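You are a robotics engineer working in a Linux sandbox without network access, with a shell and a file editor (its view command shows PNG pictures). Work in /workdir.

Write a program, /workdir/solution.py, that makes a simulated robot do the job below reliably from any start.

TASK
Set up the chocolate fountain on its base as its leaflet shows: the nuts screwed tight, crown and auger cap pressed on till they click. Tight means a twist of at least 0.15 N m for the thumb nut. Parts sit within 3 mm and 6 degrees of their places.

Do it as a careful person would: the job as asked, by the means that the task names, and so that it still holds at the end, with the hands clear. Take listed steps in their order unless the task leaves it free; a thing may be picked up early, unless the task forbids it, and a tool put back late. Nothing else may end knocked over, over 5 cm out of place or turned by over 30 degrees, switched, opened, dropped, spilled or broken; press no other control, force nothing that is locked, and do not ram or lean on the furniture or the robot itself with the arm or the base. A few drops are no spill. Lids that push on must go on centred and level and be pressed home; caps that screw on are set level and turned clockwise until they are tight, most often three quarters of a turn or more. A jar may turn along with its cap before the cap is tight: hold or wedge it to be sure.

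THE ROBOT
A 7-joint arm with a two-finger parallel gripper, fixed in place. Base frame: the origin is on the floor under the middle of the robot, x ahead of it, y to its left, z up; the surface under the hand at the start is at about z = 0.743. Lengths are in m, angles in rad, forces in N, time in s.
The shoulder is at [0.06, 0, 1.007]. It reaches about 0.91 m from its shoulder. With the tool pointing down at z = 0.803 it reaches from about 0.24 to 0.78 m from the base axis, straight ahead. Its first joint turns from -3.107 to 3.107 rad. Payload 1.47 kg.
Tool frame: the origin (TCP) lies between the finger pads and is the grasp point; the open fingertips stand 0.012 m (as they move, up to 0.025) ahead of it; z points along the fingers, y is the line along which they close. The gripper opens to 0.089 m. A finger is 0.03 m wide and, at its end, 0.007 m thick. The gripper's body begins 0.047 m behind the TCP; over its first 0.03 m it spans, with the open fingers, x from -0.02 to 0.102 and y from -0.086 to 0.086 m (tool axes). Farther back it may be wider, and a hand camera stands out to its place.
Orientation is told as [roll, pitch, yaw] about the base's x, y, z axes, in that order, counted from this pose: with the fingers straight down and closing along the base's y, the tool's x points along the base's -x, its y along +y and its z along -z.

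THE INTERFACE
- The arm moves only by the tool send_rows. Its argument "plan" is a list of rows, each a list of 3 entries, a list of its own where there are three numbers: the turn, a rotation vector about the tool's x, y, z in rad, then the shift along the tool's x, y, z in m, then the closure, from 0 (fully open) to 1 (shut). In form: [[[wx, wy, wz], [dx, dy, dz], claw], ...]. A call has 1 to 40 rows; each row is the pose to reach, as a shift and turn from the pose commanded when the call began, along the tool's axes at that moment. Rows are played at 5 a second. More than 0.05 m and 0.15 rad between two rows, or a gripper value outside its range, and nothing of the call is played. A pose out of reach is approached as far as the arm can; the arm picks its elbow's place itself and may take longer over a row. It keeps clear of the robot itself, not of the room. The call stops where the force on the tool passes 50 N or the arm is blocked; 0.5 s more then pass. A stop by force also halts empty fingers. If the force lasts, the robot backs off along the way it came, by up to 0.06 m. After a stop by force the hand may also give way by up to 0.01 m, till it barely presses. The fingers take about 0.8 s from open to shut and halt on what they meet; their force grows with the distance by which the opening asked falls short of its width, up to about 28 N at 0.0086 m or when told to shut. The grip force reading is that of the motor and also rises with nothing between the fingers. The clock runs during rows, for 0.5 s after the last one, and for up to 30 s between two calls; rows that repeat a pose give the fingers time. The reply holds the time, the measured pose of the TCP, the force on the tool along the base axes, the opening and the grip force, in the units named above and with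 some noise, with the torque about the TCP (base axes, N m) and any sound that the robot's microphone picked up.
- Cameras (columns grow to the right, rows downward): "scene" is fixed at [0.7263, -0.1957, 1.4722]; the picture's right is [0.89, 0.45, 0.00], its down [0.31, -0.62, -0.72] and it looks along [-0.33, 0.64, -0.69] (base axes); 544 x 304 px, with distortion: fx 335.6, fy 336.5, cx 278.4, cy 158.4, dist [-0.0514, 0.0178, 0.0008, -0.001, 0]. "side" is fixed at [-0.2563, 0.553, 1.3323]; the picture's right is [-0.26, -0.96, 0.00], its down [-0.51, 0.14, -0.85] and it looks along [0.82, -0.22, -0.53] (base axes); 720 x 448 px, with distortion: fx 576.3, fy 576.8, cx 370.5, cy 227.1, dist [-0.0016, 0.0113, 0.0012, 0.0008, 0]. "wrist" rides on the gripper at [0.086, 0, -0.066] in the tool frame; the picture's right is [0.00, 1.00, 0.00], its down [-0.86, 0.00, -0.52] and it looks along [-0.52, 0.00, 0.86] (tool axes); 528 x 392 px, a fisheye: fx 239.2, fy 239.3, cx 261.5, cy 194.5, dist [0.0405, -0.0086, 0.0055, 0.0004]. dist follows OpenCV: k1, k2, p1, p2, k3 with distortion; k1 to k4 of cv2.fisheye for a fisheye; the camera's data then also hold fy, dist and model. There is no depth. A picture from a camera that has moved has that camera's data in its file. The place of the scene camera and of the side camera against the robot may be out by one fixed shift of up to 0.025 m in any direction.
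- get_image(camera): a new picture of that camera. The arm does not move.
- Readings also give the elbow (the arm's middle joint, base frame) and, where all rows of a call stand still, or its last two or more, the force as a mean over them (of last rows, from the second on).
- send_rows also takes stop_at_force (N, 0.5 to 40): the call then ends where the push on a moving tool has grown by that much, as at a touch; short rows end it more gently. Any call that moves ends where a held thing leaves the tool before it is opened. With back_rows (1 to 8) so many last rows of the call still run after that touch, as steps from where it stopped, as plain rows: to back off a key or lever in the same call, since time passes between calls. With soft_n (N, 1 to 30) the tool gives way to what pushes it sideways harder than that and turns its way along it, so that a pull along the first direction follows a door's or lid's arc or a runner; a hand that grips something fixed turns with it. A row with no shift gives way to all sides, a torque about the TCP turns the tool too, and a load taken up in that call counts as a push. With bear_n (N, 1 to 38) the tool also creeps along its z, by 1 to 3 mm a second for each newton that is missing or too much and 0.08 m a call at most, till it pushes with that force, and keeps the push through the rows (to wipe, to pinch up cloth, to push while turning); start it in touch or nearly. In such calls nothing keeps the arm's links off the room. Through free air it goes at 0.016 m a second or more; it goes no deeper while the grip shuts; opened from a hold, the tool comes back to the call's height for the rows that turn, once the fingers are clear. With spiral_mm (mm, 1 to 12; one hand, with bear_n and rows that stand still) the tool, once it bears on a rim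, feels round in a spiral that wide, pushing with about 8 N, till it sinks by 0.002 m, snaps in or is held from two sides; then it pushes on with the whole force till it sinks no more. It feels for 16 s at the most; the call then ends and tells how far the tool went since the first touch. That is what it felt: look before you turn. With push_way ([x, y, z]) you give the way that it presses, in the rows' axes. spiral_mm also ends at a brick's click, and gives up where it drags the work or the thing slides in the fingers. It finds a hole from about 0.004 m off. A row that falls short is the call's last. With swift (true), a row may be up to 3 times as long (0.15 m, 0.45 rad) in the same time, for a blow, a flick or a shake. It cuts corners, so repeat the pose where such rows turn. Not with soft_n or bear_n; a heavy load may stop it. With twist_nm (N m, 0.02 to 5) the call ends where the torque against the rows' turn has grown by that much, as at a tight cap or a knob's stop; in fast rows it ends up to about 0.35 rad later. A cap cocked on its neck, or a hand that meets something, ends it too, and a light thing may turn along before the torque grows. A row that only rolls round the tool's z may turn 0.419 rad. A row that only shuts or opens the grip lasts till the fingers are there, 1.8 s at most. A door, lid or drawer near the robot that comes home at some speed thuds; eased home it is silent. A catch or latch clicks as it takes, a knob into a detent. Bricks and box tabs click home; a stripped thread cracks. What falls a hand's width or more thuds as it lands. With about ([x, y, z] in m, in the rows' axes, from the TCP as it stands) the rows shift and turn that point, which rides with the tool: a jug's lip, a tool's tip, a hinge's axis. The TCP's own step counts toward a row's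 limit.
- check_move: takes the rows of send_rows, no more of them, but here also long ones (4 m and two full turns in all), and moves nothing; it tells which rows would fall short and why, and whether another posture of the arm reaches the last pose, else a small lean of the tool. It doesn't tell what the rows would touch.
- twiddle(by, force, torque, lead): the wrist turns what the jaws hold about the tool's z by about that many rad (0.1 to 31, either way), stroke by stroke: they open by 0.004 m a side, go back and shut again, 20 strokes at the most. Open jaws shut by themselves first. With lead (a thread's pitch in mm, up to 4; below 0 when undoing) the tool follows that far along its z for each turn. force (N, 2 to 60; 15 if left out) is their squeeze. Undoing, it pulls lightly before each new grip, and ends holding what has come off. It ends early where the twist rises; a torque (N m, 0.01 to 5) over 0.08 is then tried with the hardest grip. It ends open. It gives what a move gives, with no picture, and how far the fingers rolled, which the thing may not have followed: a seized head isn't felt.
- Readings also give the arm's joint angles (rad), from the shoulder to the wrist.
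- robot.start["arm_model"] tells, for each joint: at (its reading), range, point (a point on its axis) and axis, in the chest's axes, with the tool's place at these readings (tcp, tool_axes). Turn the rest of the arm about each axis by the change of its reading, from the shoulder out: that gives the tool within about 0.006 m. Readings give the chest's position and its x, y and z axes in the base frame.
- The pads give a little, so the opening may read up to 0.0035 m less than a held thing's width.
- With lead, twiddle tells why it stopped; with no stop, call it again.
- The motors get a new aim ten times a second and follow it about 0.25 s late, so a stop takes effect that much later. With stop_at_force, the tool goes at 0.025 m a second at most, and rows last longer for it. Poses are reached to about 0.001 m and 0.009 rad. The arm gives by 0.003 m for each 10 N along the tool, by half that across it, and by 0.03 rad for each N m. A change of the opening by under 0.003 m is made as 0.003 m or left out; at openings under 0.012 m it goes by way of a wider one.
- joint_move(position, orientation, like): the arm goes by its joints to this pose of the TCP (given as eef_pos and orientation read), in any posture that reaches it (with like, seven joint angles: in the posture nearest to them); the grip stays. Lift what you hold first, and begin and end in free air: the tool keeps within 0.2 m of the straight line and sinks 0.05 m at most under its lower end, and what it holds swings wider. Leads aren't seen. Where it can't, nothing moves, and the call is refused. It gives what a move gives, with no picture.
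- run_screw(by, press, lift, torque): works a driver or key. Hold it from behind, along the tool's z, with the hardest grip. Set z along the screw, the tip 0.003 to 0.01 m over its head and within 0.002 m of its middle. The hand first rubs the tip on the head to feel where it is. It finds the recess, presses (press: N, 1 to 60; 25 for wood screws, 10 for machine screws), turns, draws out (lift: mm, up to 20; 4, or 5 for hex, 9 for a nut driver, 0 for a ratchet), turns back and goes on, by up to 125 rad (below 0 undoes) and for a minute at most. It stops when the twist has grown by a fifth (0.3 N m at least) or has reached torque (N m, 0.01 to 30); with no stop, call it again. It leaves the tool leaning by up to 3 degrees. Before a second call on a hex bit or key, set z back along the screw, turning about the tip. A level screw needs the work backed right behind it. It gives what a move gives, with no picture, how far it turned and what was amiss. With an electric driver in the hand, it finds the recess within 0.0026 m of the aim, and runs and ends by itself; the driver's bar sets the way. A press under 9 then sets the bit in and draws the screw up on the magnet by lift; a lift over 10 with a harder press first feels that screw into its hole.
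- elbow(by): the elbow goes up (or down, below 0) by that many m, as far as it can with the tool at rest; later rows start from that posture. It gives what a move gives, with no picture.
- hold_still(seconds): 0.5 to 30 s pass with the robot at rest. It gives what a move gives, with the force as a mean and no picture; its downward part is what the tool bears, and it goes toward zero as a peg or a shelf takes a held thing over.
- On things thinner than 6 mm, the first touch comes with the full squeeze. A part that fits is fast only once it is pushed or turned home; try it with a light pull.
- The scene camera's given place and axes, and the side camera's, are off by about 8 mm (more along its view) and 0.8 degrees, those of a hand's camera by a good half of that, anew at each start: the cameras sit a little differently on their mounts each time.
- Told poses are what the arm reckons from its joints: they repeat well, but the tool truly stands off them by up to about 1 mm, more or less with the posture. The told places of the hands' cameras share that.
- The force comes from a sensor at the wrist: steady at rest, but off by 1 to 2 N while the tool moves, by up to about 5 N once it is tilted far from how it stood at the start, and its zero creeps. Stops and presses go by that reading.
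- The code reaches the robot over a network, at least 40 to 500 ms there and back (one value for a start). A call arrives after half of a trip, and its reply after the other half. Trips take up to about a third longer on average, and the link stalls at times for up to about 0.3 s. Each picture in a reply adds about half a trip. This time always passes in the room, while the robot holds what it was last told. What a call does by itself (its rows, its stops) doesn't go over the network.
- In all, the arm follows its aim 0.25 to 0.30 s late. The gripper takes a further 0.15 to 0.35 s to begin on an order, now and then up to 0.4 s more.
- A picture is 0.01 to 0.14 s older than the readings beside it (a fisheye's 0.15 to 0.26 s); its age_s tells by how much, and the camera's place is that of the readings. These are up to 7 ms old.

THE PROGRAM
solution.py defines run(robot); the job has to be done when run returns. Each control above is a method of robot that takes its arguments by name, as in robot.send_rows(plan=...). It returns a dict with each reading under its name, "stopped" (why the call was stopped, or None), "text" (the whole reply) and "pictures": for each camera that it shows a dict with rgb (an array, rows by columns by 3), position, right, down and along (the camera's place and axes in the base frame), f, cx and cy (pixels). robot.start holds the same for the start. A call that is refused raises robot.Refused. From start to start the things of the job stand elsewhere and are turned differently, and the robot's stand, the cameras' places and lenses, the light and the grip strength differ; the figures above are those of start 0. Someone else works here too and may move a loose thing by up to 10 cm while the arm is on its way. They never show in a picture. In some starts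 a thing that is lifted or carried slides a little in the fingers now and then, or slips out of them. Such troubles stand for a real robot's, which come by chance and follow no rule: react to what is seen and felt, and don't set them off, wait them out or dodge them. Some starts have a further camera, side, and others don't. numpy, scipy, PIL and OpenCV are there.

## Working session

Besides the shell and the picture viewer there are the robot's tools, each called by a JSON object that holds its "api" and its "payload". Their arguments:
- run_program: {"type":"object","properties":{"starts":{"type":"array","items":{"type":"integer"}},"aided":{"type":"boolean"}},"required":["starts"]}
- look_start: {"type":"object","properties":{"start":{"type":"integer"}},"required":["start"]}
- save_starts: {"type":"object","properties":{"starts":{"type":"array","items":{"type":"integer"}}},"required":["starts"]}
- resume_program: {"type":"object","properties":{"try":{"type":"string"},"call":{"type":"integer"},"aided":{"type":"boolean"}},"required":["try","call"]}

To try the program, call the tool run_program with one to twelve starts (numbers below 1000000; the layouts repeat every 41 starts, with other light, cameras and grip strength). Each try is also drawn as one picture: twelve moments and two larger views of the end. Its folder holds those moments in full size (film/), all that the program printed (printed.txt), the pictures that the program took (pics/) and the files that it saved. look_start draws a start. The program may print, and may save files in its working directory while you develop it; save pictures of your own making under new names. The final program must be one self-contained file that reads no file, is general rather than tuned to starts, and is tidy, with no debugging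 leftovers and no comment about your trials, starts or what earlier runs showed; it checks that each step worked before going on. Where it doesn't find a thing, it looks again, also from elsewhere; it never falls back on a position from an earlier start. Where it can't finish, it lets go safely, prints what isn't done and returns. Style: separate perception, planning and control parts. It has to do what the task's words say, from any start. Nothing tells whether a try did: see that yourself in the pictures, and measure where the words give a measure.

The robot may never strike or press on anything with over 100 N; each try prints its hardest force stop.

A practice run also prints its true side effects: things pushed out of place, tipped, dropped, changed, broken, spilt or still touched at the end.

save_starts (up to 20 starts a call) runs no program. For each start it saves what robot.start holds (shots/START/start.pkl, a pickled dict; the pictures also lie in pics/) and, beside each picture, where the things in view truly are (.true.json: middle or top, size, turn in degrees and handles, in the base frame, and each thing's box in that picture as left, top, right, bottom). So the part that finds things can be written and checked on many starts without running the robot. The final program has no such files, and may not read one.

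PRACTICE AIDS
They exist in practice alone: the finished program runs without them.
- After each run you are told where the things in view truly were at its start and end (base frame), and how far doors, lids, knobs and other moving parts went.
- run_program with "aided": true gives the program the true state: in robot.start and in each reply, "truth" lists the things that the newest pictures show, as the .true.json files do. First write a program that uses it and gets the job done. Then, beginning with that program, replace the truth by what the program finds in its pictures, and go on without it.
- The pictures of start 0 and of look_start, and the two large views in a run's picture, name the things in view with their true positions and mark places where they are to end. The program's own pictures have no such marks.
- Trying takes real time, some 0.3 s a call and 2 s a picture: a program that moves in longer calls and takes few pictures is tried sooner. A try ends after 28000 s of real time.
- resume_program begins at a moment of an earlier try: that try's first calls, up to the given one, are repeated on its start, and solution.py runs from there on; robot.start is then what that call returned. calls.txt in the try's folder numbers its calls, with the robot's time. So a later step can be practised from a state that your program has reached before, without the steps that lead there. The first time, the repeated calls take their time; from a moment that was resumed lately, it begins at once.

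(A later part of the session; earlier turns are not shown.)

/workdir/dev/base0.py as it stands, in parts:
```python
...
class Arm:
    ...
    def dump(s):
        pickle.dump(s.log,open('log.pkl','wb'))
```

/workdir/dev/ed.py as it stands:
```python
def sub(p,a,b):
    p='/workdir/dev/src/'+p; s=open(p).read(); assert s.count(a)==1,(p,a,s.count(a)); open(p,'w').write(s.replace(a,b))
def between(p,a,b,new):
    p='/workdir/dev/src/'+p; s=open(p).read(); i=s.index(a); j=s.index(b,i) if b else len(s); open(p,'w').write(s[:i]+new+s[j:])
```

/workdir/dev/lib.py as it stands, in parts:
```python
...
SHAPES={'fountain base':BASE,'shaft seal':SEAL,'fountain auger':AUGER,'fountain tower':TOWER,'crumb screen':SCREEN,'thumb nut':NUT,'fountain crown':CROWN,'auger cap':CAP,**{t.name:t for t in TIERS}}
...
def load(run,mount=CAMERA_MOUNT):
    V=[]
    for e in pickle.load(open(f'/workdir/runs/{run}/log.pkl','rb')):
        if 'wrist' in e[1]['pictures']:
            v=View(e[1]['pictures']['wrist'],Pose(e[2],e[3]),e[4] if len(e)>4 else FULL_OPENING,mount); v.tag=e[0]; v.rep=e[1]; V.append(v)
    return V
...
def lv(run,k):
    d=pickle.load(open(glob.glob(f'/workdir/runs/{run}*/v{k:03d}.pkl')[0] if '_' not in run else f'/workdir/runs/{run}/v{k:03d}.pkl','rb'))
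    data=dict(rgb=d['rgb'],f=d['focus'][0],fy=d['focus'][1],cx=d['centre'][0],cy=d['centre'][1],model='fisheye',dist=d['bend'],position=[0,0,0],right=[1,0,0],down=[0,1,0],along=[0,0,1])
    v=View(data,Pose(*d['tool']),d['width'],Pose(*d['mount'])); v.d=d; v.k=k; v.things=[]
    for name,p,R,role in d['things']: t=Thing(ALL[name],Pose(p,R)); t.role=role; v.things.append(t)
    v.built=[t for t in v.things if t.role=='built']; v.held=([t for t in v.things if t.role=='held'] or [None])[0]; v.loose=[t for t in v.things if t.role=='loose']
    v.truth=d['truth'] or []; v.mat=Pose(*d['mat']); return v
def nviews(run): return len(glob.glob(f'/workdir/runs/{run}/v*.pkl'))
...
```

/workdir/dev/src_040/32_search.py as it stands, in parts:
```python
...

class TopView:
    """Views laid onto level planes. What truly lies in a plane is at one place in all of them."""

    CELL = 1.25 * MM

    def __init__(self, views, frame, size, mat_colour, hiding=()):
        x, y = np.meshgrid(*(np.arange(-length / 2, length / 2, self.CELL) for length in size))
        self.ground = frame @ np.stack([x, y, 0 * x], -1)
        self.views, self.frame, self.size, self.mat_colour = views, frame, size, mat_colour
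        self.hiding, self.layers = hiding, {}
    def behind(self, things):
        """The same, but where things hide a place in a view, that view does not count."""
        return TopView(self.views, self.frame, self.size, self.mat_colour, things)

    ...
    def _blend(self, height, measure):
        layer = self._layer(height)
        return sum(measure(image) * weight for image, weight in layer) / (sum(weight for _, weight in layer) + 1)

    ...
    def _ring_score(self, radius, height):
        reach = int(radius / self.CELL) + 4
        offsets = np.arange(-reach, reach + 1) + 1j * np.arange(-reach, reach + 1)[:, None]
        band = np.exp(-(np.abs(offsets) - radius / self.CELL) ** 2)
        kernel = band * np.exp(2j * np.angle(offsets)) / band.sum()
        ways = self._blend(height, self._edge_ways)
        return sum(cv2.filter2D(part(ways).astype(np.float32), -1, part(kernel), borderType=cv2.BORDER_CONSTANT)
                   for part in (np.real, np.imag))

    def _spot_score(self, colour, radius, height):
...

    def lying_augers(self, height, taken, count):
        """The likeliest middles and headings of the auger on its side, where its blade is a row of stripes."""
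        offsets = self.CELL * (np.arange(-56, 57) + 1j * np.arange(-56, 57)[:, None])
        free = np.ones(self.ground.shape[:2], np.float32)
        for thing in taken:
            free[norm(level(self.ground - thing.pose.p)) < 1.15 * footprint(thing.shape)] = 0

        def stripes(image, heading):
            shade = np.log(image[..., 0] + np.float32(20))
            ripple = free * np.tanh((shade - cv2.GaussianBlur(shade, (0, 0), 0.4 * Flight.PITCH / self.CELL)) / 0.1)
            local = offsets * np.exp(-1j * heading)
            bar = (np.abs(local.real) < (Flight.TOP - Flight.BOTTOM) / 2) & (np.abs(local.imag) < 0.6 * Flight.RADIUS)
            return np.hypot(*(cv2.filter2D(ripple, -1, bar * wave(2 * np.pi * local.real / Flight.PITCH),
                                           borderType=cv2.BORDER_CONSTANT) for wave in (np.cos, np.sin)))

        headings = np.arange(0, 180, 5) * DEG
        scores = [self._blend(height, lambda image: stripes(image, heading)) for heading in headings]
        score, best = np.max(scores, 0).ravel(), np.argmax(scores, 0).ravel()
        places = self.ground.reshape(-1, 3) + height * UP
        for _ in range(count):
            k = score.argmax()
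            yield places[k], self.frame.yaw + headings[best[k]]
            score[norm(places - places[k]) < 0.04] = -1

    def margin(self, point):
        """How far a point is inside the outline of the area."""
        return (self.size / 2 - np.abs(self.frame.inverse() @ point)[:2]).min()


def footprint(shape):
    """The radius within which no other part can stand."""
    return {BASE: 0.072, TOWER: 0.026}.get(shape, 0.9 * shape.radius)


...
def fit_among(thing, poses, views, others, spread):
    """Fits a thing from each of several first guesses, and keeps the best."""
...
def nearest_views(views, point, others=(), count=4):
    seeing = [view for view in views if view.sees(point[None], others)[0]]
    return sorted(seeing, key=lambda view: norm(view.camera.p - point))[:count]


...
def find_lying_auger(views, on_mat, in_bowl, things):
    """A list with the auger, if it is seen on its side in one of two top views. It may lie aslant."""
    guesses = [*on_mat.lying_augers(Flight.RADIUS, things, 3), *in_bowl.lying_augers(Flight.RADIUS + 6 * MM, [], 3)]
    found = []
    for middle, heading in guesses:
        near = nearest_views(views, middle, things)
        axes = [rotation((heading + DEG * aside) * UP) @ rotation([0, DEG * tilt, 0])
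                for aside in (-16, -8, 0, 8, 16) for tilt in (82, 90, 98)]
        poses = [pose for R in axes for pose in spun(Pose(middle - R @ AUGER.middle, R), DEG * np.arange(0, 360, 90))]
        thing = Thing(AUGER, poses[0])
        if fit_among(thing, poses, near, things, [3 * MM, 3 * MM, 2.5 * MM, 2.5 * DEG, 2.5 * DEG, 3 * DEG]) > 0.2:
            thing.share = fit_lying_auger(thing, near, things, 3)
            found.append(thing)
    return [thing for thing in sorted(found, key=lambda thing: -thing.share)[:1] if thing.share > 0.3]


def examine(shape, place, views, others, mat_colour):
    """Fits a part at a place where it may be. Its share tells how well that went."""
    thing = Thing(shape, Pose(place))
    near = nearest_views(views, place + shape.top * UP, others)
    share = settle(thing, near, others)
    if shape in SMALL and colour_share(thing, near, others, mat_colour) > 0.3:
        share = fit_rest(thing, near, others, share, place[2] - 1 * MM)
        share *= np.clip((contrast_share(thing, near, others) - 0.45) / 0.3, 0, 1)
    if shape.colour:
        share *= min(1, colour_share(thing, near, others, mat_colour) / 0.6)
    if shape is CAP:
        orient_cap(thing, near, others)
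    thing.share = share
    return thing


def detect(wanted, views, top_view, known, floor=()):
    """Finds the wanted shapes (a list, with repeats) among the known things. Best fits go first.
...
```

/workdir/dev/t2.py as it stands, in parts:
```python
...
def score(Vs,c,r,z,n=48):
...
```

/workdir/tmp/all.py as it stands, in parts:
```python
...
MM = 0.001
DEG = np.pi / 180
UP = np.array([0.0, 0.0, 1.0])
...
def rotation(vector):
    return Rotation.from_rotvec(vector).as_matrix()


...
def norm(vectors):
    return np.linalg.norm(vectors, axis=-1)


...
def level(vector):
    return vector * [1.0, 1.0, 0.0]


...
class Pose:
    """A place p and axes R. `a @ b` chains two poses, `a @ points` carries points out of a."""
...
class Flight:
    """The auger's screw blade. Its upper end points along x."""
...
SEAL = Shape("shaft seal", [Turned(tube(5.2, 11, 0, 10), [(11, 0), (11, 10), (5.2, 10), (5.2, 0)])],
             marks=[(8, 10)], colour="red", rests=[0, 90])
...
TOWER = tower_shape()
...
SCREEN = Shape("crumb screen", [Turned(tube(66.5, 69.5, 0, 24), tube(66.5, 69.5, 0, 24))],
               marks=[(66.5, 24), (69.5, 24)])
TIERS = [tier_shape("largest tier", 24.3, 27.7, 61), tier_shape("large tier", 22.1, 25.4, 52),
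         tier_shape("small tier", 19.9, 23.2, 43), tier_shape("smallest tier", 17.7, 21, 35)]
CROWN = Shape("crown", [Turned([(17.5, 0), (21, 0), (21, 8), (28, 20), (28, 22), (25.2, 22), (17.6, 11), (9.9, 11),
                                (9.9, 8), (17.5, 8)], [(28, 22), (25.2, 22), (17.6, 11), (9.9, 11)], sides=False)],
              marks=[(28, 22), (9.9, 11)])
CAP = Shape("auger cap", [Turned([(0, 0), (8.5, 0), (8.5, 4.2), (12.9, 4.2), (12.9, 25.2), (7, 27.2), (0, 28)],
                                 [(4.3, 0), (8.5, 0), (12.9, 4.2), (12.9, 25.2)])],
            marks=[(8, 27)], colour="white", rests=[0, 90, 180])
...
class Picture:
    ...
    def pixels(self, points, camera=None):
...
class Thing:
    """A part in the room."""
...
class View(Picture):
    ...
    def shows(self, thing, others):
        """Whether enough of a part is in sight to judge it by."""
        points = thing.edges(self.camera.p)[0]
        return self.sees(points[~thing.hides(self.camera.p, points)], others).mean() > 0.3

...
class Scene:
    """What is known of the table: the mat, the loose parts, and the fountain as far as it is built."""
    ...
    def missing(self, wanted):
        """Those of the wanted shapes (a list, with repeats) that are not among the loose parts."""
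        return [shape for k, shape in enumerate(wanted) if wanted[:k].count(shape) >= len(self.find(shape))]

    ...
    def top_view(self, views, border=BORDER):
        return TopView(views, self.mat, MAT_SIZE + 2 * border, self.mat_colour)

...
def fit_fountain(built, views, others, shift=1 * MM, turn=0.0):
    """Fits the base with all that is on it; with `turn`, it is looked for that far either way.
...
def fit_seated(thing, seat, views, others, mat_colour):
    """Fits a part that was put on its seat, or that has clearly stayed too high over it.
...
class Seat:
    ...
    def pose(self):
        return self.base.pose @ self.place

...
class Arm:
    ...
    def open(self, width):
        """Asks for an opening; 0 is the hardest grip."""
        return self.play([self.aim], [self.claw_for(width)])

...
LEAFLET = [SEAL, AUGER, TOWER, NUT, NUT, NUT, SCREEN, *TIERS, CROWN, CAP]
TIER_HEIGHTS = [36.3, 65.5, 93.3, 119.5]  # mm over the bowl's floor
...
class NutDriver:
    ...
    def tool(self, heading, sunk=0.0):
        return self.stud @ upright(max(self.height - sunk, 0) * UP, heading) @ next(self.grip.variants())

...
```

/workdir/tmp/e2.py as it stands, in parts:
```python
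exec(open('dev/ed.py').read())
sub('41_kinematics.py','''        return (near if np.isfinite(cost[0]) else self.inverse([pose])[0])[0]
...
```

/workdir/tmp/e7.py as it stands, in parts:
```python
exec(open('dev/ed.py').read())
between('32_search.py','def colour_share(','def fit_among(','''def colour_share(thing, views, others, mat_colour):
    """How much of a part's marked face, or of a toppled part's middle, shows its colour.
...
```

View /workdir/tmp/a.png

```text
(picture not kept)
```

```bash
cd /workdir && cat dev/src/30_views.py; sed -n 1,175p dev/src/31_fit.py
```

```text
# ======================================================================================
# Perception
# ======================================================================================

CAMERA_PITCH = np.arcsin(0.51693)
CAMERA_MOUNT = Pose([0.0864, 0.0, -0.0669],
                    [[0, -np.cos(CAMERA_PITCH), -np.sin(CAMERA_PITCH)],
                     [1, 0, 0],
                     [0, -np.sin(CAMERA_PITCH), np.cos(CAMERA_PITCH)]])
MAT_SIZE = np.array([0.59, 0.38])
MAT_THICKNESS = 6 * MM
BORDER = 0.12  # how far beside the mat parts are looked for


def nudged(pose, change):
    """A pose after a small shift and turn, six numbers along its own axes."""
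    return pose @ Pose(change[:3], rotation(change[3:6]))


def sample(image, pixels, how=cv2.INTER_LINEAR):
    """The image's values at pixel places given in an array of any shape."""
    flat = pixels.reshape(-1, 2).astype(np.float32)
    grid = np.resize(flat, (len(flat) // 1024 + 1, 1024, 2))
    values = cv2.remap(image, grid[..., 0], grid[..., 1], how)
    return values.reshape(1024 * len(grid), -1)[:len(flat)].reshape(pixels.shape[:-1] + image.shape[2:])


class Picture:
    """A picture with its camera's lens and place."""

    def __init__(self, data):
        self.rgb = np.ascontiguousarray(data["rgb"])
        self.focus = np.array([data["f"], data.get("fy", data["f"])])
        self.centre = np.array([data["cx"], data["cy"]])
        self.fisheye = data.get("model") == "fisheye"
        bend = np.array(data.get("dist", np.zeros(4)), float)
        self.bend = bend[:4] if self.fisheye else np.r_[bend[:2], 0, 0]
        self.camera = Pose(data["position"], np.c_[data["right"], data["down"], data["along"]])

    def pixels(self, points, camera=None):
        camera = camera or self.camera
        q = (points - camera.p) @ camera.R
        off_axis = np.hypot(q[..., 0], q[..., 1]) + 1e-12
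        if self.fisheye:
            t = np.arctan2(off_axis, q[..., 2])
        else:
            t = np.minimum(off_axis / np.maximum(q[..., 2], 1e-6), 3.0)
        t2, k = t * t, self.bend
        bent = t * (1 + t2 * (k[0] + t2 * (k[1] + t2 * (k[2] + t2 * k[3]))))
        return q[..., :2] * (bent / off_axis)[..., None] * self.focus + self.centre


def is_blue(colours):
    red, green, blue = np.moveaxis(colours + 1.0, -1, 0)
    return (blue > 1.2 * red) & (green > 1.12 * red) & (blue < 1.5 * green) & (blue > 30)


def find_mat(pictures):
    """The pose of the blue mat, x along its length: the rectangle that covers most blue. Or None."""
    cell, half = 0.005, 240
    steps = cell * np.arange(-half, half + 1)
    x, y = np.meshgrid(steps, steps)
    ground = np.stack([x, y, np.full_like(x, TABLE_Z)], -1)
    votes = np.zeros(x.shape, np.float32)
    for picture in pictures:
        smooth = cv2.GaussianBlur(picture.rgb, (0, 0), 1)
        votes += is_blue(sample(smooth, picture.pixels(ground)))
    votes = np.minimum(votes, 2) ** 2
    box = tuple(int(size) for size in MAT_SIZE / cell // 2 * 2 + 1)
    best = (0.3, None)
    for degrees in range(180):
        turn = cv2.getRotationMatrix2D((half, half), degrees, 1)
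        cover = cv2.blur(cv2.warpAffine(votes, turn, votes.shape), box)
        row, column = np.unravel_index(cover.argmax(), cover.shape)
        if cover[row, column] > best[0]:
            axes = upright([0, 0, TABLE_Z], degrees * DEG)
            best = (cover[row, column], axes @ Pose([steps[column], steps[row], 0]))
    return best[1]


class Thing:
    """A part in the room."""

    def __init__(self, shape, pose):
        self.shape, self.pose = shape, pose
        self.share = 0.0  # how much of its outline was found when it was last looked for

    @property
    def middle(self):
        return self.pose @ self.shape.middle

    @property
    def toppled(self):
        return self.pose.tilt > 30 * DEG

    def distance(self, points):
        local = self.pose.inverse() @ points
        distance = self.shape.distance(local)
        return np.maximum(distance, -local[..., 2]) if self.toppled else distance

    def hides(self, eye, points):
        inverse = self.pose.inverse()
        return self.shape.hides(inverse @ eye, inverse @ points)

    def edges(self, eye, telling=False):
        points, tangents = self.shape.edges(self.pose.inverse() @ eye, telling)
        return self.pose @ points, tangents @ self.pose.R.T


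def carry(things, pose):
    """Moves things as one, so that the first gets to a pose."""
    change = pose @ things[0].pose.inverse()
    for thing in things:
        thing.pose = change @ thing.pose


class View(Picture):
    """A picture of the hand's camera, with the hand's pose and opening."""

    GAMMA = 1.5
    STEP = 0.25  # pixels between the samples across an edge

    def __init__(self, data, tool, width, mount):
        super().__init__(data)
        self.tool, self.width = tool, width
        self.camera = tool @ mount
        self.light = (self.rgb.astype(np.float32) / 255) ** self.GAMMA

    def framed(self, pixels, border=5):
        size = np.array(self.rgb.shape[1::-1])
        return ((pixels > border) & (pixels < size - border)).all(-1) & (norm(pixels - self.centre) < 255)

    def behind_hand(self, points, margin=1 * MM):
        inverse = self.tool.inverse()
        eye = inverse @ self.camera.p
        rays = (inverse @ points - eye)[:, None, None] + 1e-12
        boxes = hand_boxes(self.width)[:-3] + margin * np.array([[-1], [1]])
        crossings = (boxes - eye) / rays
        entry, leave = crossings.min(2).max(2), crossings.max(2).min(2)
        return ((entry < leave) & (entry < 1) & (leave > 0)).any(1)

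    def sees(self, points, things):
        seen = self.framed(self.pixels(points)) & ~self.behind_hand(points)
        eye = self.camera.p
        for thing in things:
            size = np.hypot(thing.shape.radius, (thing.shape.top - thing.shape.bottom) / 2)
            near = np.flatnonzero(seen & (norm(np.cross(unit(points - eye), thing.middle - eye)) < size))
            if len(near):
                seen[near] = ~thing.hides(eye, points[near])
        return seen

    def shows(self, thing, others):
        """Whether enough of a part is in sight to judge it by."""
        points = thing.edges(self.camera.p)[0]
        return self.sees(points[~thing.hides(self.camera.p, points)], others).mean() > 0.3

    def edge_strength(self, pixels, normals, reach, brightening=False):
        """Along each normal: how strong an edge lies at each offset, from 0 to 1."""
        offsets = np.arange(-reach, reach + self.STEP / 2, self.STEP)
        across = pixels[:, None] + offsets[:, None] * normals[:, None]
        along = 1.2 * np.c_[-normals[:, 1], normals[:, 0]][:, None]
        left, middle, right = (sample(self.light, across + side * along, cv2.INTER_CUBIC) for side in (-1, 0, 1))
        mean, blur = (left + middle + right) / 3, 0.6 / self.STEP
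        slopes = gaussian_filter1d(mean, blur, axis=1, order=1) / self.STEP
        slope = slopes.sum(2) / np.sqrt(3) if brightening else norm(slopes)
        skew = norm(gaussian_filter1d(right - left, blur, axis=1)) / 2.4
        grey_levels = (slope - 0.7 * skew) * 100 / np.cbrt(np.abs(mean).mean(2) + 0.003)
        peaks = np.zeros(slope.shape, bool)
        peaks[:, 2:-2] = (slope[:, 2:-2] > slope[:, 1:-3]) & (slope[:, 2:-2] >= slope[:, 3:-1])
        return np.where(peaks, np.tanh(np.clip(grey_levels - 1, 0, None) / 6), 0)


class Trace:
    """Edges of a model in a view. `locate(x, points)` gives their pixels for the unknowns x."""

    def __init__(self, view, locate, points, tangents, brighter=None, weight=1.0):
        self.view, self.locate, self.points, self.tangents = view, locate, points, tangents
        self.brighter = brighter  # where given, the way in which the picture gets brighter
        self.weight = weight

    def linearised(self, x, spread):
        """The pixels, their normals, and how far they move along those for each unknown."""
        pixels = self.locate(x, self.points)
        tangents = unit(self.locate(x, self.points + 1e-4 * self.tangents) - pixels)
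        normals = np.c_[tangents[:, 1], -tangents[:, 0]]
        if self.brighter is not None:
            way = self.locate(x, self.points + 1e-4 * self.brighter) - pixels
            normals *= np.sign((way * normals).sum(1))[:, None]
        moves = [((self.locate(x + 0.01 * step, self.points) - pixels) * normals).sum(1) / 0.01
                 for step in np.diag(spread)]
        return pixels, normals, np.transpose(moves)


def align(traces_at, spread, rounds=3, tries=3000, start=None):
    """The unknowns that put a model's edges on the pictures' edges, and the share that then fit.

    The unknowns are expected within `spread` of zero. Many guesses are scored against edges
    looked up along the model's normals; the best are drawn to the nearest edges.
    """
    spread = np.array(spread, float) + 1e-9
    x = np.zeros(len(spread)) if start is None else np.array(start, float)
    random = np.random.default_rng(0)
    share = 0.0
    for scale in 0.35 ** np.arange(rounds):
        traces = [trace for trace in traces_at(x) if len(trace.points)]
        if sum(len(trace.points) for trace in traces) < 12:
            return x, 0.0
        linear = [trace.linearised(x, spread) for trace in traces]
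        moves = np.concatenate([part[2] for part in linear]).astype(np.float32)
        reach = int(np.clip(2.2 * scale * np.percentile(norm(moves), 90) + 3, 4, 30))
        strength = np.concatenate([trace.view.edge_strength(pixels, normals, reach, trace.brighter is not None)
                                   for trace, (pixels, normals, _) in zip(traces, linear)])
        weights = np.concatenate([np.full(len(trace.points), trace.weight) for trace in traces])
        guesses = scale * random.standard_normal((int(tries * scale) + 1, len(x))).astype(np.float32)
        guesses[0] = 0
        step, share = _best_step(strength * weights[:, None], moves, guesses, x / spread)
        x = x + step * spread
        share /= weights.sum()
    return x, share


def _best_step(strength, moves, guesses, offset):
    count, length = strength.shape
    places = View.STEP * (np.arange(length) - length // 2)
    evidence = 0.3  # neighbouring points of an edge do not count as independent

    def look_up(table, steps, points=np.arange(count)):
        columns = np.rint(steps @ moves[points].T / View.STEP).astype(int) + length // 2
        return table[points, np.clip(columns, 0, length - 1)]

    def merit(gain, steps, points=np.arange(count)):
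        fitting = look_up(np.minimum(gain, strength.max()), steps, points).mean(1) * count
        return evidence * fitting - 0.5 * ((steps + offset) ** 2).sum(1), fitting

    steps = guesses
    for blur, kept in ((1.4, 24), (0.9, 8), (0.6, 3)):
        kernel = np.exp(-0.5 * ((places[:, None] - places) / blur) ** 2)
        gain = strength @ kernel
        target = (strength * places) @ kernel / (gain + 1e-9)
        some = np.arange(0, count, 1 + count // 500)
        steps = steps[np.argsort(-merit(gain, steps, some)[0])[:kept]]
        for _ in range(8):
            pull = evidence / blur ** 2 * look_up(np.minimum(gain, strength.max()), steps)
            normal = (pull[:, None] * moves.T) @ moves + np.eye(len(offset))
            steps = np.linalg.solve(normal, ((pull * look_up(target, steps)) @ moves - offset)[..., None])[..., 0]
    merits, fitting = merit(gain, steps)
    return steps[merits.argmax()], fitting[merits.argmax()]


def fit(things, views, others, spread, frame=None, telling=False, **options):
    """Moves things as one onto their edges in the views; gives the share of edges that fit.

    `spread` is how far they may shift along and turn about the axes of `frame`.
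    """
    frame = frame or Pose(things[0].pose.p)
```

```bash
cd /workdir && for n in 287 297 299 309; do echo == $n; grep -E 'CHAOS|fallen_onto|fit_seated' runs/041_start$n/log.txt | awk '/CHAOS.*(screen|crown|cap)/{f=1} f' | sed 's/  */ /g; s/<[a-z ]*\[[^>]*> -> //' | cut -c1-130 | head -9; done; python3 - <<'EOF'
import re,glob,collections,numpy as np
S=collections.defaultdict(list)
for f in glob.glob('/workdir/runs/03[019]_*/log.txt')+glob.glob('/workdir/runs/041_*/log.txt'):
    L=open(f).read().split('\n'); last=None
    for l in L:
        m=re.search(r'= fit_seated <([a-z ]*) \[.*> ([\d.]+)$',l)
        if m: last=(m[1],float(m[2]))
        if 'DONE' in l and last: S[last[0]].append(last[1])
for k,v in S.items(): print(k,len(v),np.round(np.percentile(v,[0,5,25,50,100]),2))
EOF
```

```text
== 287
 519 1302.4 CHAOS ('crumb screen', 7) 7 of 14
 541 1348.8 > fallen_onto seat[553.5 434.9 815.4]
 541 1348.8 < fallen_onto cpu0
 571 1427.6 = fit_seated <crumb screen [553.9 435.1 815.8] t0.4 s0.62> 0.6228
 598 1487.3 = fit_seated <largest tier [553.8 434.2 852.1] t0.5 s0.65> 0.6486
 621 1534.3 = fit_seated <large tier [553.8 434.5 881.3] t1.1 s0.70> 0.7000
 645 1579.6 = fit_seated <small tier [553.9 434.2 908.9] t1.0 s0.72> 0.7167
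 669 1624.4 = fit_seated <smallest tier [553.3 434.5 935.1] t1.0 s0.56> 0.5569
 683 1657.4 CHAOS ('crown', 2) 9 of 14
== 297
 717 1559.3 CHAOS ('auger cap', 1) 9 of 14
 756 1637.5 > fallen_onto seat[622.3 345.6 971.8]
 758 1648.6 = fit_seated <auger cap [622.6 345.4 971.7] t0.0 s0.00> 0.0000
 762 1655.8 = fit_seated <auger cap [621.7 346.6 972.5] t0.9 s0.41> 0.4145
 762 1655.8 < fallen_onto <auger cap [621.7 346.6 972.5] t0.9 s0.41> cpu1
 786 1703.4 = fit_seated <auger cap [622.5 345.7 974.1] t0.5 s0.36> 0.3580
 807 1753.0 = fit_seated <auger cap [622.6 345.9 974.6] t0.6 s0.35> 0.3489
 829 1804.4 = fit_seated <auger cap [622.7 345.9 974.3] t0.5 s0.34> 0.3390
 849 1847.6 = fit_seated <auger cap [622.5 346.2 974.2] t0.4 s0.35> 0.3495
== 299
 482 1180.7 CHAOS ('crumb screen', 7) 9 of 14
 522 1270.1 > fallen_onto seat[601.3 383.6 814.9]
 522 1270.1 < fallen_onto cpu0
 562 1376.6 > fallen_onto seat[601.2 383.5 814.4]
 562 1376.6 < fallen_onto cpu0
 605 1487.6 > fallen_onto seat[601.3 383.6 815. ]
 605 1487.6 < fallen_onto cpu0
 643 1586.5 > fallen_onto seat[601.4 383.7 814.9]
 643 1586.5 < fallen_onto cpu0
== 309
 735 1529.1 CHAOS ('auger cap', 1) 6 of 12
 781 1617.8 > fallen_onto seat[541.4 289.5 973.1]
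 783 1628.6 = fit_seated <auger cap [540.7 289.2 973. ] t0.0 s0.00> 0.0000
 787 1640.2 = fit_seated <auger cap [542.3 290.7 972.4] t0.5 s0.36> 0.3635
 787 1640.2 < fallen_onto <auger cap [542.3 290.7 972.4] t0.5 s0.36> cpu1
 804 1676.5 = fit_seated <auger cap [540.3 290.3 974.5] t0.7 s0.25> 0.2479
 807 1687.0 = fit_seated <auger cap [542.9 291.3 972.9] t1.1 s0.31> 0.3133
 824 1723.2 = fit_seated <auger cap [540.6 290.1 974.4] t1.0 s0.24> 0.2427
 828 1734.5 = fit_seated <auger cap [543.1 291.2 972.9] t0.8 s0.31> 0.3064
shaft seal 46 [0.66 0.69 0.75 0.78 0.87]
auger 46 [0.3  0.36 0.51 0.54 0.62]
tower 44 [0.35 0.38 0.44 0.48 0.66]
thumb nut 129 [0.29 0.32 0.38 0.41 0.54]
crumb screen 40 [0.62 0.66 0.73 0.76 0.83]
largest tier 40 [0.38 0.58 0.68 0.72 0.84]
large tier 40 [0.5  0.55 0.61 0.67 0.79]
small tier 40 [0.44 0.55 0.65 0.68 0.86]
smallest tier 40 [0.53 0.56 0.6  0.66 0.77]
crown 39 [0.5  0.54 0.59 0.61 0.71]
auger cap 35 [0.71 0.85 0.88 0.91 0.95]
```

```bash
cd /workdir && cat > tmp/fs.py <<'EOF'
exec(open('dev/lib.py').read())
import collections
H={SEAL:0,SCREEN:0,CROWN:149,CAP:157.3,**dict(zip(TIERS,TIER_HEIGHTS))}
R=collections.defaultdict(lambda:([],[]))
runs=[os.path.basename(p) for p in sorted(glob.glob('runs/041_*')+glob.glob('runs/039_*')+glob.glob('runs/035_*'))][int(sys.argv[1])::2]
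for run in runs:
    cnt=collections.Counter()
    for k in range(6,nviews(run)):
        v=lv(run,k)
        if v.held or not v.built: continue
        b=v.built[0]; n=len(v.built)-1
        if n>=13: continue
        for true,shape in ((0,LEAFLET[n]),(1,LEAFLET[n-1] if n else None)):
            if shape not in H: continue
            seat=b.pose@Pose(H[shape]*MM*UP); top=seat@(shape.top*UP)
            if not true and any(t.shape is shape and norm(level(t.pose.p-seat.p))<.02 and t.share==0 for t in v.loose) and not v.truth: continue
            if not true and any(SHAPES.get(t['name']) is shape and norm(level(np.array(t['centre'])-seat.p))<.03 for t in v.truth): continue
            d=norm(v.camera.p-top); slant=np.arccos((v.camera.p-top)[2]/d)/DEG
            if d>0.3 or slant<30 or norm(v.pixels(top[None])[0]-v.centre)>130 or cnt[shape,true]>=4: continue
            th=Thing(shape,seat); others=[t for t in v.built if t.shape is not shape]
            if not v.shows(th,others): continue
            cnt[shape,true]+=1
            fit_fountain(v.built,[v],[]); seat=b.pose@Pose(H[shape]*MM*UP)
            s=fit_seated(th,seat,[v],others,v.d['mat_colour']); R[shape.name][true].append(s)
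pickle.dump(dict(R),open(f'tmp/fs{sys.argv[1]}.pkl','wb'))
EOF
(timeout 550 python3 tmp/fs.py 0 & timeout 550 python3 tmp/fs.py 1; wait); python3 - <<'EOF'
import pickle,numpy as np
A=[pickle.load(open(f'/workdir/tmp/fs{i}.pkl','rb')) for i in (0,1)]
for k in A[0]:
    for t in (0,1):
        v=A[0][k][t]+A[1].get(k,([],[]))[t]
        if v: print(k,'true ' if t else 'false',len(v),np.round(np.percentile(v,[0,10,50,90,97,100]),2))
EOF
```

```text
smallest tier false 4 [0.22 0.23 0.27 0.28 0.29 0.29]
smallest tier true  20 [0.3  0.31 0.35 0.46 0.5  0.5 ]
small tier true  4 [0.51 0.51 0.52 0.53 0.54 0.54]
shaft seal false 12 [0. 0. 0. 0. 0. 0.]
shaft seal true  1 [0.86 0.86 0.86 0.86 0.86 0.86]
large tier false 2 [0.21 0.22 0.24 0.26 0.27 0.27]
largest tier true  2 [0.45 0.46 0.49 0.53 0.54 0.54]
crown false 4 [0.13 0.13 0.15 0.17 0.18 0.18]
crown true  18 [0.44 0.49 0.57 0.61 0.62 0.62]
crumb screen false 1 [0.19 0.19 0.19 0.19 0.19 0.19]
crumb screen true  1 [0.5 0.5 0.5 0.5 0.5 0.5]
```

```bash
cd /workdir && W=150 dev/L 041_start287 | awk '$1>=683 && $1<=800' | grep -vE 'fit_fountain|< survey' | sed 's/<[a-z ]*\[[^>]*> -> //' | head -40; python3 - <<'EOF'
exec(open('/workdir/dev/lib.py').read())
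run='041_start287'; last=None
for k in range(nviews(run)):
    v=lv(run,k)
    if v.d['call']<600: continue
    o=[(t['name'][:14],t['centre'],t['tilt']) for t in v.truth if t['name'] in('fountain crown','large tier')]
    if o!=last and len(o)==2: print(k,v.d['call'],o); last=o
EOF
```

```text
 683 1657.4 CHAOS ('crown', 2) 9 of 14
 684 1659.5 TROUBLE bring the crown left the fingers
 684 1659.5 > recover
 687 1664.8 < recover cpu0
 687 1664.8 > fit_next
 687 1664.8 > survey [crown auger cap]
 703 1696.9 > fallen_onto seat[553.5 434.9 963.9]
 703 1696.9 < fallen_onto cpu0
 703 1696.9 > pick <crown [321.3 439.7 737.4] t1.4 s0.31> seat[553.5 434.9 963.9]
 703 1696.9 > come_down P[321.5 438.7 841.8]h140/24 0.0690
 703 1696.9 < come_down cpu0
 706 1710.8 = refit <crown [319.7 441.6 737.4] t1.5 s0.32> True
 709 1715.2 = refit <crown [320.2 441.3 736.7] t1.3 s0.30> True
 711 1720.6 > close_on <<run_path>.Grip object at 0x7fb2327f6c50>
 712 1722.8 < close_on True cpu0
 715 1726.4 = fit_held <crown [322.2 438.9 769.2] t0.9 s0.29> 0.2923
 715 1726.4 > bring seat[553.5 434.9 963.9]
 716 1731.3 > lower_to seat[553.5 434.9 963.9] 0.0290
 716 1731.3 < lower_to h 28.7 cpu0
 719 1734.1 = fit_held <crown [554. 434.7 992.1] t0.2 s0.31> 0.3126
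 723 1739.3 = fit_held <crown [553.2 434.2 993.6] t0.3 s0.33> 0.3312
 724 1741.6 > lower_to seat[553. 435.2 965.2] -0.0020 0.0070 [0.0]
 725 1745.1 < lower_to h -2.1 cpu0
 725 1745.1 > release
 727 1748.4 > click_on <crown [553. 435.4 963.1] t0.3 s0.33> seat[553. 435.2 965.2] 0.0170
 729 1749.8 > press [0.5542, 0.4348, 0.9821] 43 
 764 1808.0 < press False cpu1
 766 1813.5 TROUBLE click_on the crown did not click
 766 1813.5 > recover
 769 1818.6 > refind_fountain
 770 1824.7 > untangle
 772 1830.6 < untangle cpu0
 778 1843.7 < refind_fountain cpu3
 778 1843.7 > sits <crown [553.1 435.1 965.1] t0.0 s0.33> seat[552.8 435.2 965.2]
 780 1847.7 = fit_seated <crown [553.4 435.5 967.3] t0.9 s0.16> 0.1591
 783 1858.8 = fit_seated <crown [553.5 436.6 966. ] t2.0 s0.14> 0.1382
 787 1873.1 = fit_seated <crown [553.7 434.5 961.2] t3.7 s0.16> 0.1630
 787 1873.1 < sits False cpu3
 787 1873.1 < recover cpu5
 787 1873.1 > fit_next
70 601 [('large tier', [0.508, 0.165, 0.756], 0), ('fountain crown', [0.369, 0.379, 0.754], 0)]
72 610 [('large tier', [0.508, 0.166, 0.796], 0), ('fountain crown', [0.369, 0.379, 0.754], 0)]
73 615 [('large tier', [0.554, 0.434, 1.009], 1), ('fountain crown', [0.369, 0.379, 0.754], 0)]
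74 621 [('large tier', [0.554, 0.435, 0.894], 0), ('fountain crown', [0.369, 0.379, 0.754], 0)]
87 681 [('large tier', [0.554, 0.435, 0.894], 0), ('fountain crown', [0.369, 0.378, 0.794], 0)]
88 690 [('large tier', [0.554, 0.435, 0.894], 0), ('fountain crown', [0.322, 0.439, 0.754], 180)]
95 715 [('large tier', [0.554, 0.435, 0.894], 0), ('fountain crown', [0.322, 0.439, 0.793], 180)]
96 719 [('large tier', [0.554, 0.435, 0.894], 0), ('fountain crown', [0.554, 0.435, 1.016], 179)]
97 723 [('large tier', [0.554, 0.435, 0.894], 0), ('fountain crown', [0.553, 0.435, 1.018], 179)]
98 729 [('large tier', [0.554, 0.435, 0.894], 0), ('fountain crown', [0.553, 0.435, 0.974], 180)]
99 775 [('large tier', [0.554, 0.435, 0.896], 5), ('fountain crown', [0.518, 0.522, 0.766], 64)]
```

```bash
cd /workdir && python3 - <<'EOF'
exec(open('/workdir/dev/lib.py').read())
for run in('041_start321','041_start325'):
    for k in range(nviews(run)-1,0,-1):
        v=lv(run,k); t=[t for t in v.truth if t['name']=='fountain tower']
        if t: print(k,t[0]); break
    print([ (k,lv(run,k).d['call']) for k in range(nviews(run)) if k%6==0])
EOF
sed -n 175,250p dev/src/31_fit.py; cat tmp/s4.py | head -20; cat tmp/rg.py
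```

```text
119 {'name': 'fountain tower', 'centre': [0.587, 0.492, 0.762], 'size': [0.107, 0.094, 0.158], 'yaw': -102.0, 'tilt': 98, 'foot_top_z': [0.682, 0.842]}
[(0, 4), (6, 26), (12, 55), (18, 80), (24, 147), (30, 166), (36, 184), (42, 221), (48, 245), (54, 268), (60, 287), (66, 311), (72, 336), (78, 361), (84, 381), (90, 404), (96, 423), (102, 444), (108, 465), (114, 487)]
94 {'name': 'fountain tower', 'centre': [0.567, 0.481, 0.761], 'size': [0.107, 0.094, 0.158], 'yaw': -136.0, 'tilt': 97, 'foot_top_z': [0.681, 0.841]}
[(0, 3), (6, 23), (12, 70), (18, 105), (24, 130), (30, 149), (36, 171), (42, 199), (48, 220), (54, 245), (60, 267), (66, 292), (72, 311), (78, 332), (84, 355), (90, 373)]
    frame = frame or Pose(things[0].pose.p)
    carried = [frame.inverse() @ thing.pose for thing in things]

    def place(x):
        for thing, pose in zip(things, carried):
            thing.pose = nudged(frame, x) @ pose

    def traces_at(x):
        place(x)
        inverse = nudged(frame, x).inverse()
        for view in views:
            points, tangents = joined([thing.edges(view.camera.p, telling) for thing in things
                                       if thing.shape.period or not telling])
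            seen = view.sees(points, things + others)
            yield Trace(view, lambda x, points, view=view: view.pixels(nudged(frame, x) @ points),
                        inverse @ points[seen], tangents[seen] @ inverse.R.T)

    x, share = align(traces_at, spread, **options)
    place(x)
    return share


def finger_edges(width):
    """Edges of the dark fingers against the room: points, directions, and the way outward."""
    pad, tip = width / 2 / MM + 0.05, tip_reach(width) / MM
    edges = []
    for side in (-1, 1):
        lines = [((16.23, pad + 6.79, tip - 4), (16.23, pad + 6.79, tip - 12), (1, 1, 0)),
                 ((15, pad + 3.2, tip - 1.7), (15, pad + 5.5, tip - 1.7), (1, 0, 1))]
        if width > 0.03:
            lines += [((-10, pad, tip - 1.62), (10, pad, tip - 1.62), (0, -1, 1)),
                      ((-14.66, pad, tip - 6), (-14.66, pad, tip - 34), (-1, -1, 0))]
        for a, b, outward in lines:
            points, tangents = stroke(MM * np.array([a, b]) * [1, side, 1], 0.9 * MM)
            edges.append((points, tangents, np.tile(np.multiply(outward, [1, side, 1]), (len(points), 1))))
    return joined(edges)


def calibrate(views, mount, spread, things=(), others=()):
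    """The camera's true place on the hand: from the fingers, and from things seen from many sides."""
    poses = [thing.pose for thing in things]
    palm = stroke(MM * np.array([(20.83, -16, -46.06), (20.83, 16, -46.06)]))

    def traces_at(x):
        for view in views:
            def on_hand(x, points, view=view):
                return view.pixels(points, nudged(mount, x))

            view.camera = view.tool @ nudged(mount, x)
            yield Trace(view, on_hand, *finger_edges(view.width), weight=2 / len(views))
            yield Trace(view, on_hand, *palm, weight=2 / len(views))
        for k, (thing, pose) in enumerate(zip(things, poses)):
            thing.pose = pose.shifted(x[6 + 3 * k:9 + 3 * k])
            for view in views:
                def in_room(x, points, view=view, k=k):
                    return view.pixels(points + x[6 + 3 * k:9 + 3 * k], view.tool @ nudged(mount, x))

                points, tangents = thing.edges(view.camera.p)
                seen = view.sees(points, list(things) + list(others))
                yield Trace(view, in_room, points[seen] - x[6 + 3 * k:9 + 3 * k], tangents[seen])

    x, share = align(traces_at, list(spread) + [1.5 * MM, 1.5 * MM, 0.7 * MM] * len(things),
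                     tries=300 if things else 20000)
    for view in views:
        view.camera = view.tool @ nudged(mount, x)
    for k, (thing, pose) in enumerate(zip(things, poses)):
        thing.pose = pose.shifted(x[6 + 3 * k:9 + 3 * k])
    return nudged(mount, x), share


exec(open('/workdir/tmp/w1.py').read().split("if __name"+"__")[0])
def views_between(run,a,b):
    L=open(f'runs/{run}/log.txt').read().split('\n')
    return [int(l.split()[-1]) for l in L if re.search(r' view \d+',l) and a<int(l.split()[0])<=b]
if __name__=='__main__':
    run='039_start92'; p=np.array([0.645,0.459,0.751]); ims=[]
    for a,b in((135,156),(448,487)):
        V=[lv(run,k) for k in views_between(run,a,b)]; K,sc,P=planner_of(V[-1],92)
        for hiding in ([],sc.built):
            tv=TopView(V,sc.mat,MAT_SIZE+.24,sc.mat_colour,hiding); t=time.time()
            s=tv._spot_score('dark',7*MM,16*MM); d=norm(level(tv.ground-p)); print('spot %.2f'%s[d<.012].max(),[(np.round(c[:2]*1e3).tolist(),round(float(s[norm(tv.ground-c)<.002].max()),2)) for c in tv.candidates(NUT,sc.built,7)],time.time()-t)
    V=[lv(run,k) for k in views_between(run,135,156)]
    for q in ([.7957,-.0025,.753],[.725,-.062,.753],[.715,.296,.825]):
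        q=np.array(q); print(sc.mat.inverse()@q)
        near=nearest_views(V,q,sc.built); near=(near*4)[:4]
        for v in near: im=crop(v,q,.06,200,text='%d'%v.k); cv2.circle(im,(100,100),22,(0,255,0),1); ims.append(im)
    sheet(ims,4)
import os; os.environ['OMP_NUM_THREADS']=os.environ['OPENBLAS_NUM_THREADS']='1'
exec(open('/workdir/dev/lib.py').read()); cv2.setNumThreads(1)
S=[s for s in pickle.load(open('tmp/surveys.pkl','rb')) if s['next'] is not None and len(s['ks'])>2]
S=[s for s in S if s['n']==0 and s['run'][:3] in('029','030','031','039') or s['run'] in('039_start92','039_start86','035_start221','035_start215','038_start206','036_start209','037_start212') and s['n'] or s['run']=='039_start82' and s['n']%3==1]
for s in S[int(sys.argv[1])::2]:
    V=[lv(s['run'],k) for k in s['ks']]; w=lv(s['run'],s['next']); mount=Pose(*w.d['mount']); t0=time.process_time()
    for v in V: v.camera=v.tool@mount
    sc=Scene(); sc.mat=w.mat; sc.mat_colour=w.d['mat_colour']; sc.built=w.built; wanted=LEAFLET[len(w.built)-1:]
    sc.loose=detect(wanted,V,sc.top_view(V),sc.built)
    sc.loose+=detect([x for x in sc.missing(wanted) if x in SMALL],V,sc.bowl_view(V),sc.built[1:],[sc.base])
    f=lambda t:'%s %s t%.0f s%.2f'%(t.shape.name,np.round(t.middle*1e3).astype(int),t.pose.tilt/DEG,t.share)
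    same=lambda a,b:a.shape is b.shape and norm(a.middle-b.middle)<.005 and abs(a.pose.tilt-b.pose.tilt)<.3
    print(s['run'],s['call'],len(V),'least %.2f'%min(t.share for t in sc.loose),'NEW',[f(t) for t in sc.loose if not any(same(t,u) for u in w.loose)],'LOST',[f(t) for t in w.loose if not any(same(t,u) for u in sc.loose)],'MISS',[x.name for x in sc.missing(wanted)],'%.0fs'%(time.process_time()-t0),flush=True)
```

```bash
cd /workdir && cat > tmp/e3.py <<'EOF'
exec(open('dev/ed.py').read())
between('32_search.py','    def lying_augers(self','    def margin(self','''    def _bars(self, score, height, count):
        """The likeliest middles and headings of a long part. `score(local, heading)` rates all places for
        one heading, given the offsets of a filter's cells along and across it as complex numbers."""
        offsets = self.CELL * (np.arange(-56, 57) + 1j * np.arange(-56, 57)[:, None])
        headings = np.arange(0, 180, 5) * DEG
        scores = [score(offsets * np.exp(-1j * heading), heading).ravel() for heading in headings]
        most, best = np.max(scores, 0), np.argmax(scores, 0)
        places = self.ground.reshape(-1, 3) + height * UP
        for _ in range(count):
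            k = most.argmax()
            yield places[k], self.frame.yaw + headings[best[k]]
            most[norm(places - places[k]) < 0.04] = -1

    def lying_augers(self, height, taken, count):
        """On its side, the auger's blade is a row of stripes."""
        free = np.ones(self.ground.shape[:2], np.float32)
        for thing in taken:
            free[norm(level(self.ground - thing.pose.p)) < 1.15 * footprint(thing.shape)] = 0

        def stripes(image, local):
            shade = np.log(image[..., 0] + np.float32(20))
            ripple = free * np.tanh((shade - cv2.GaussianBlur(shade, (0, 0), 0.4 * Flight.PITCH / self.CELL)) / 0.1)
            bar = (np.abs(local.real) < (Flight.TOP - Flight.BOTTOM) / 2) & (np.abs(local.imag) < 0.6 * Flight.RADIUS)
            return np.hypot(*(filtered(ripple, bar * wave(2 * np.pi * local.real / Flight.PITCH)) for wave in (np.cos, np.sin)))

        return self._bars(lambda local, _: self._blend(height, lambda image: stripes(image, local)), height, count)

    def lying_towers(self, height, count):
        """On its side, the tower has lengthwise edges in both its halves."""
        ways = self._blend(height, self._edge_ways)

        def edges(local, heading):
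            lengthwise = -(ways * np.exp(-2j * heading)).real
            return np.min([filtered(lengthwise, 1.0 * (np.abs(side * local.imag - 0.016) < 0.014) * (np.abs(local.real) < 0.07))
                           for side in (-1, 1)], 0)

        return self._bars(edges, height, count)

''')
sub('32_search.py','''        return sum(cv2.filter2D(part(ways).astype(np.float32), -1, part(kernel), borderType=cv2.BORDER_CONSTANT)
                   for part in (np.real, np.imag))
''','''        return filtered(ways.real, kernel.real) + filtered(ways.imag, kernel.imag)
''')
sub('32_search.py','''class TopView:
''','''def filtered(image, kernel):
    return cv2.filter2D(image.astype(np.float32), -1, kernel, borderType=cv2.BORDER_CONSTANT)


class TopView:
''')
sub('32_search.py','''def examine(shape, place''','''def find_lying_tower(views, on_mat, things):
    """A list with the tower, if it is seen on its side. It then rests on its top and on two feet."""
    found = []
    for middle, heading in on_mat.behind(things).lying_towers(24 * MM, 6):
        axes = [rotation((heading + DEG * (end + aside)) * UP) @ rotation([0, 97 * DEG, 0]) @ rotation(np.pi * UP)
                for end in (0, 180) for aside in (-7, 0, 7)]
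        poses = [Pose(middle - R @ (TOWER.middle + shift * UP), R) for R in axes for shift in MM * np.arange(-30, 31, 15)]
        thing, near = Thing(TOWER, poses[0]), nearest_views(views, middle, things)
        if fit_among(thing, poses, near, things, [5 * MM, 5 * MM, 2 * MM, 1 * DEG, 1 * DEG, 3 * DEG]) > 0.15:
            thing.share = fit_among(thing, [thing.pose], near, things, [2 * MM] * 3 + [2 * DEG] * 3)
            found.append(thing)
    return [thing for thing in sorted(found, key=lambda thing: -thing.share)[:1] if thing.share > 0.3]


def examine(shape, place''')
EOF
python3 tmp/e3.py; cat > tmp/sv.py <<'EOF'
import os; os.environ['OMP_NUM_THREADS']=os.environ['OPENBLAS_NUM_THREADS']='1'
exec(open('/workdir/dev/lib.py').read()); cv2.setNumThreads(1)
import re
def surveys(run):
    out=[]; cur=None
    for l in open(f'/workdir/runs/{run}/log.txt'):
        if '> survey' in l: cur=[]
        m=re.search(r' view (\d+)',l)
        if m and cur is not None: cur.append(int(m[1]))
        if '< survey' in l: out.append(cur); cur=None
    return out
def scene_of(run,ks):
    V=[lv(run,k) for k in ks]; w=lv(run,min(ks[-1]+1,nviews(run)-1)); mount=Pose(*w.d['mount'])
    for v in V: v.camera=v.tool@mount
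    sc=Scene(); sc.mat=w.mat; sc.mat_colour=w.d['mat_colour']; sc.built=w.built; sc.loose=[]
    return V,sc,LEAFLET[len(w.built)-1:]
f=lambda t:'%s %s t%.0f s%.2f'%(t.shape.name,np.round(t.middle*1e3).astype(int),t.pose.tilt/DEG,t.share)
EOF
cat > tmp/lt.py <<'EOF'
exec(open('/workdir/tmp/sv.py').read())
run=sys.argv[1]; S=surveys(run); print([(s[0],len(s)) for s in S])
src=open('dev/src/32_search.py').read(); a=src.index('def find_lying_tower'); exec(src[a:src.index('def examine')].replace('    return [thing for','    print("   ",[f(t) for t in found])\n    return [thing for'))
out=[]
for ks in [S[-6][:6],S[-6],S[-5],S[-2],S[-1][:6]]:
    V,sc,wanted=scene_of(run,ks); sc.loose=detect(wanted,V,sc.top_view(V),sc.built); t=time.time()
    print(ks[0],len(ks),'miss',[x.name for x in sc.missing(wanted)])
    r=find_lying_tower(V,sc.top_view(V),sc.things); print('  ->',[f(t) for t in r],'%.0fs'%(time.time()-t),flush=True)
    out.append((ks,[(t.shape.name,t.pose.p,t.pose.R) for t in sc.loose+r]))
pickle.dump(out,open(f'tmp/lt_{run}.pkl','wb'))
EOF
(python3 tmp/lt.py 041_start321 > tmp/o1.txt 2>&1 & python3 tmp/lt.py 041_start325 > tmp/o2.txt 2>&1; wait); cut -c1-330 tmp/o1.txt tmp/o2.txt
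```

```text
[(0, 6), (11, 5), (24, 11), (43, 11), (54, 10), (64, 11), (75, 11), (87, 11), (98, 11), (109, 11)]
54 6 miss ['tower']
    ['tower [589 482 766] t97 s0.40']
  -> ['tower [589 482 766] t97 s0.40'] 19s
54 10 miss ['tower']
    ['tower [588 482 766] t98 s0.39', 'tower [588 482 766] t98 s0.38', 'tower [589 482 766] t97 s0.39']
  -> ['tower [589 482 766] t97 s0.39'] 20s
64 11 miss ['tower']
    ['tower [587 482 768] t98 s0.39', 'tower [610 481 762] t99 s0.20']
  -> ['tower [587 482 768] t98 s0.39'] 19s
98 11 miss ['tower']
    ['tower [588 482 766] t98 s0.40', 'tower [599 469 758] t97 s0.20', 'tower [588 482 766] t98 s0.41', 'tower [237 391 750] t95 s0.16']
  -> ['tower [588 482 766] t98 s0.41'] 19s
109 6 miss ['tower']
    ['tower [588 482 766] t98 s0.40', 'tower [671  -9 772] t98 s0.18']
  -> ['tower [588 482 766] t98 s0.40'] 18s
[(0, 6), (20, 11), (31, 10), (41, 11), (52, 11), (63, 10), (73, 11), (84, 11)]
31 6 miss ['tower']
    ['tower [562 473 763] t99 s0.32', 'tower [649 430 766] t99 s0.16', 'tower [562 472 764] t99 s0.35']
  -> ['tower [562 472 764] t99 s0.35'] 12s
31 10 miss ['tower']
    ['tower [562 471 765] t98 s0.35']
  -> ['tower [562 471 765] t98 s0.35'] 19s
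41 11 miss ['tower']
    ['tower [640 442 762] t100 s0.16', 'tower [202 566 753] t96 s0.18', 'tower [ 97 463 751] t99 s0.16', 'tower [110 475 753] t98 s0.18']
  -> [] 18s
73 11 miss ['tower']
    ['tower [136 574 757] t96 s0.19', 'tower [562 471 765] t97 s0.37', 'tower [253 634 764] t98 s0.15', 'tower [139 567 769] t98 s0.18']
  -> ['tower [562 471 765] t97 s0.37'] 14s
84 6 miss ['tower']
    ['tower [562 470 765] t97 s0.37']
  -> ['tower [562 470 765] t97 s0.37'] 13s
```

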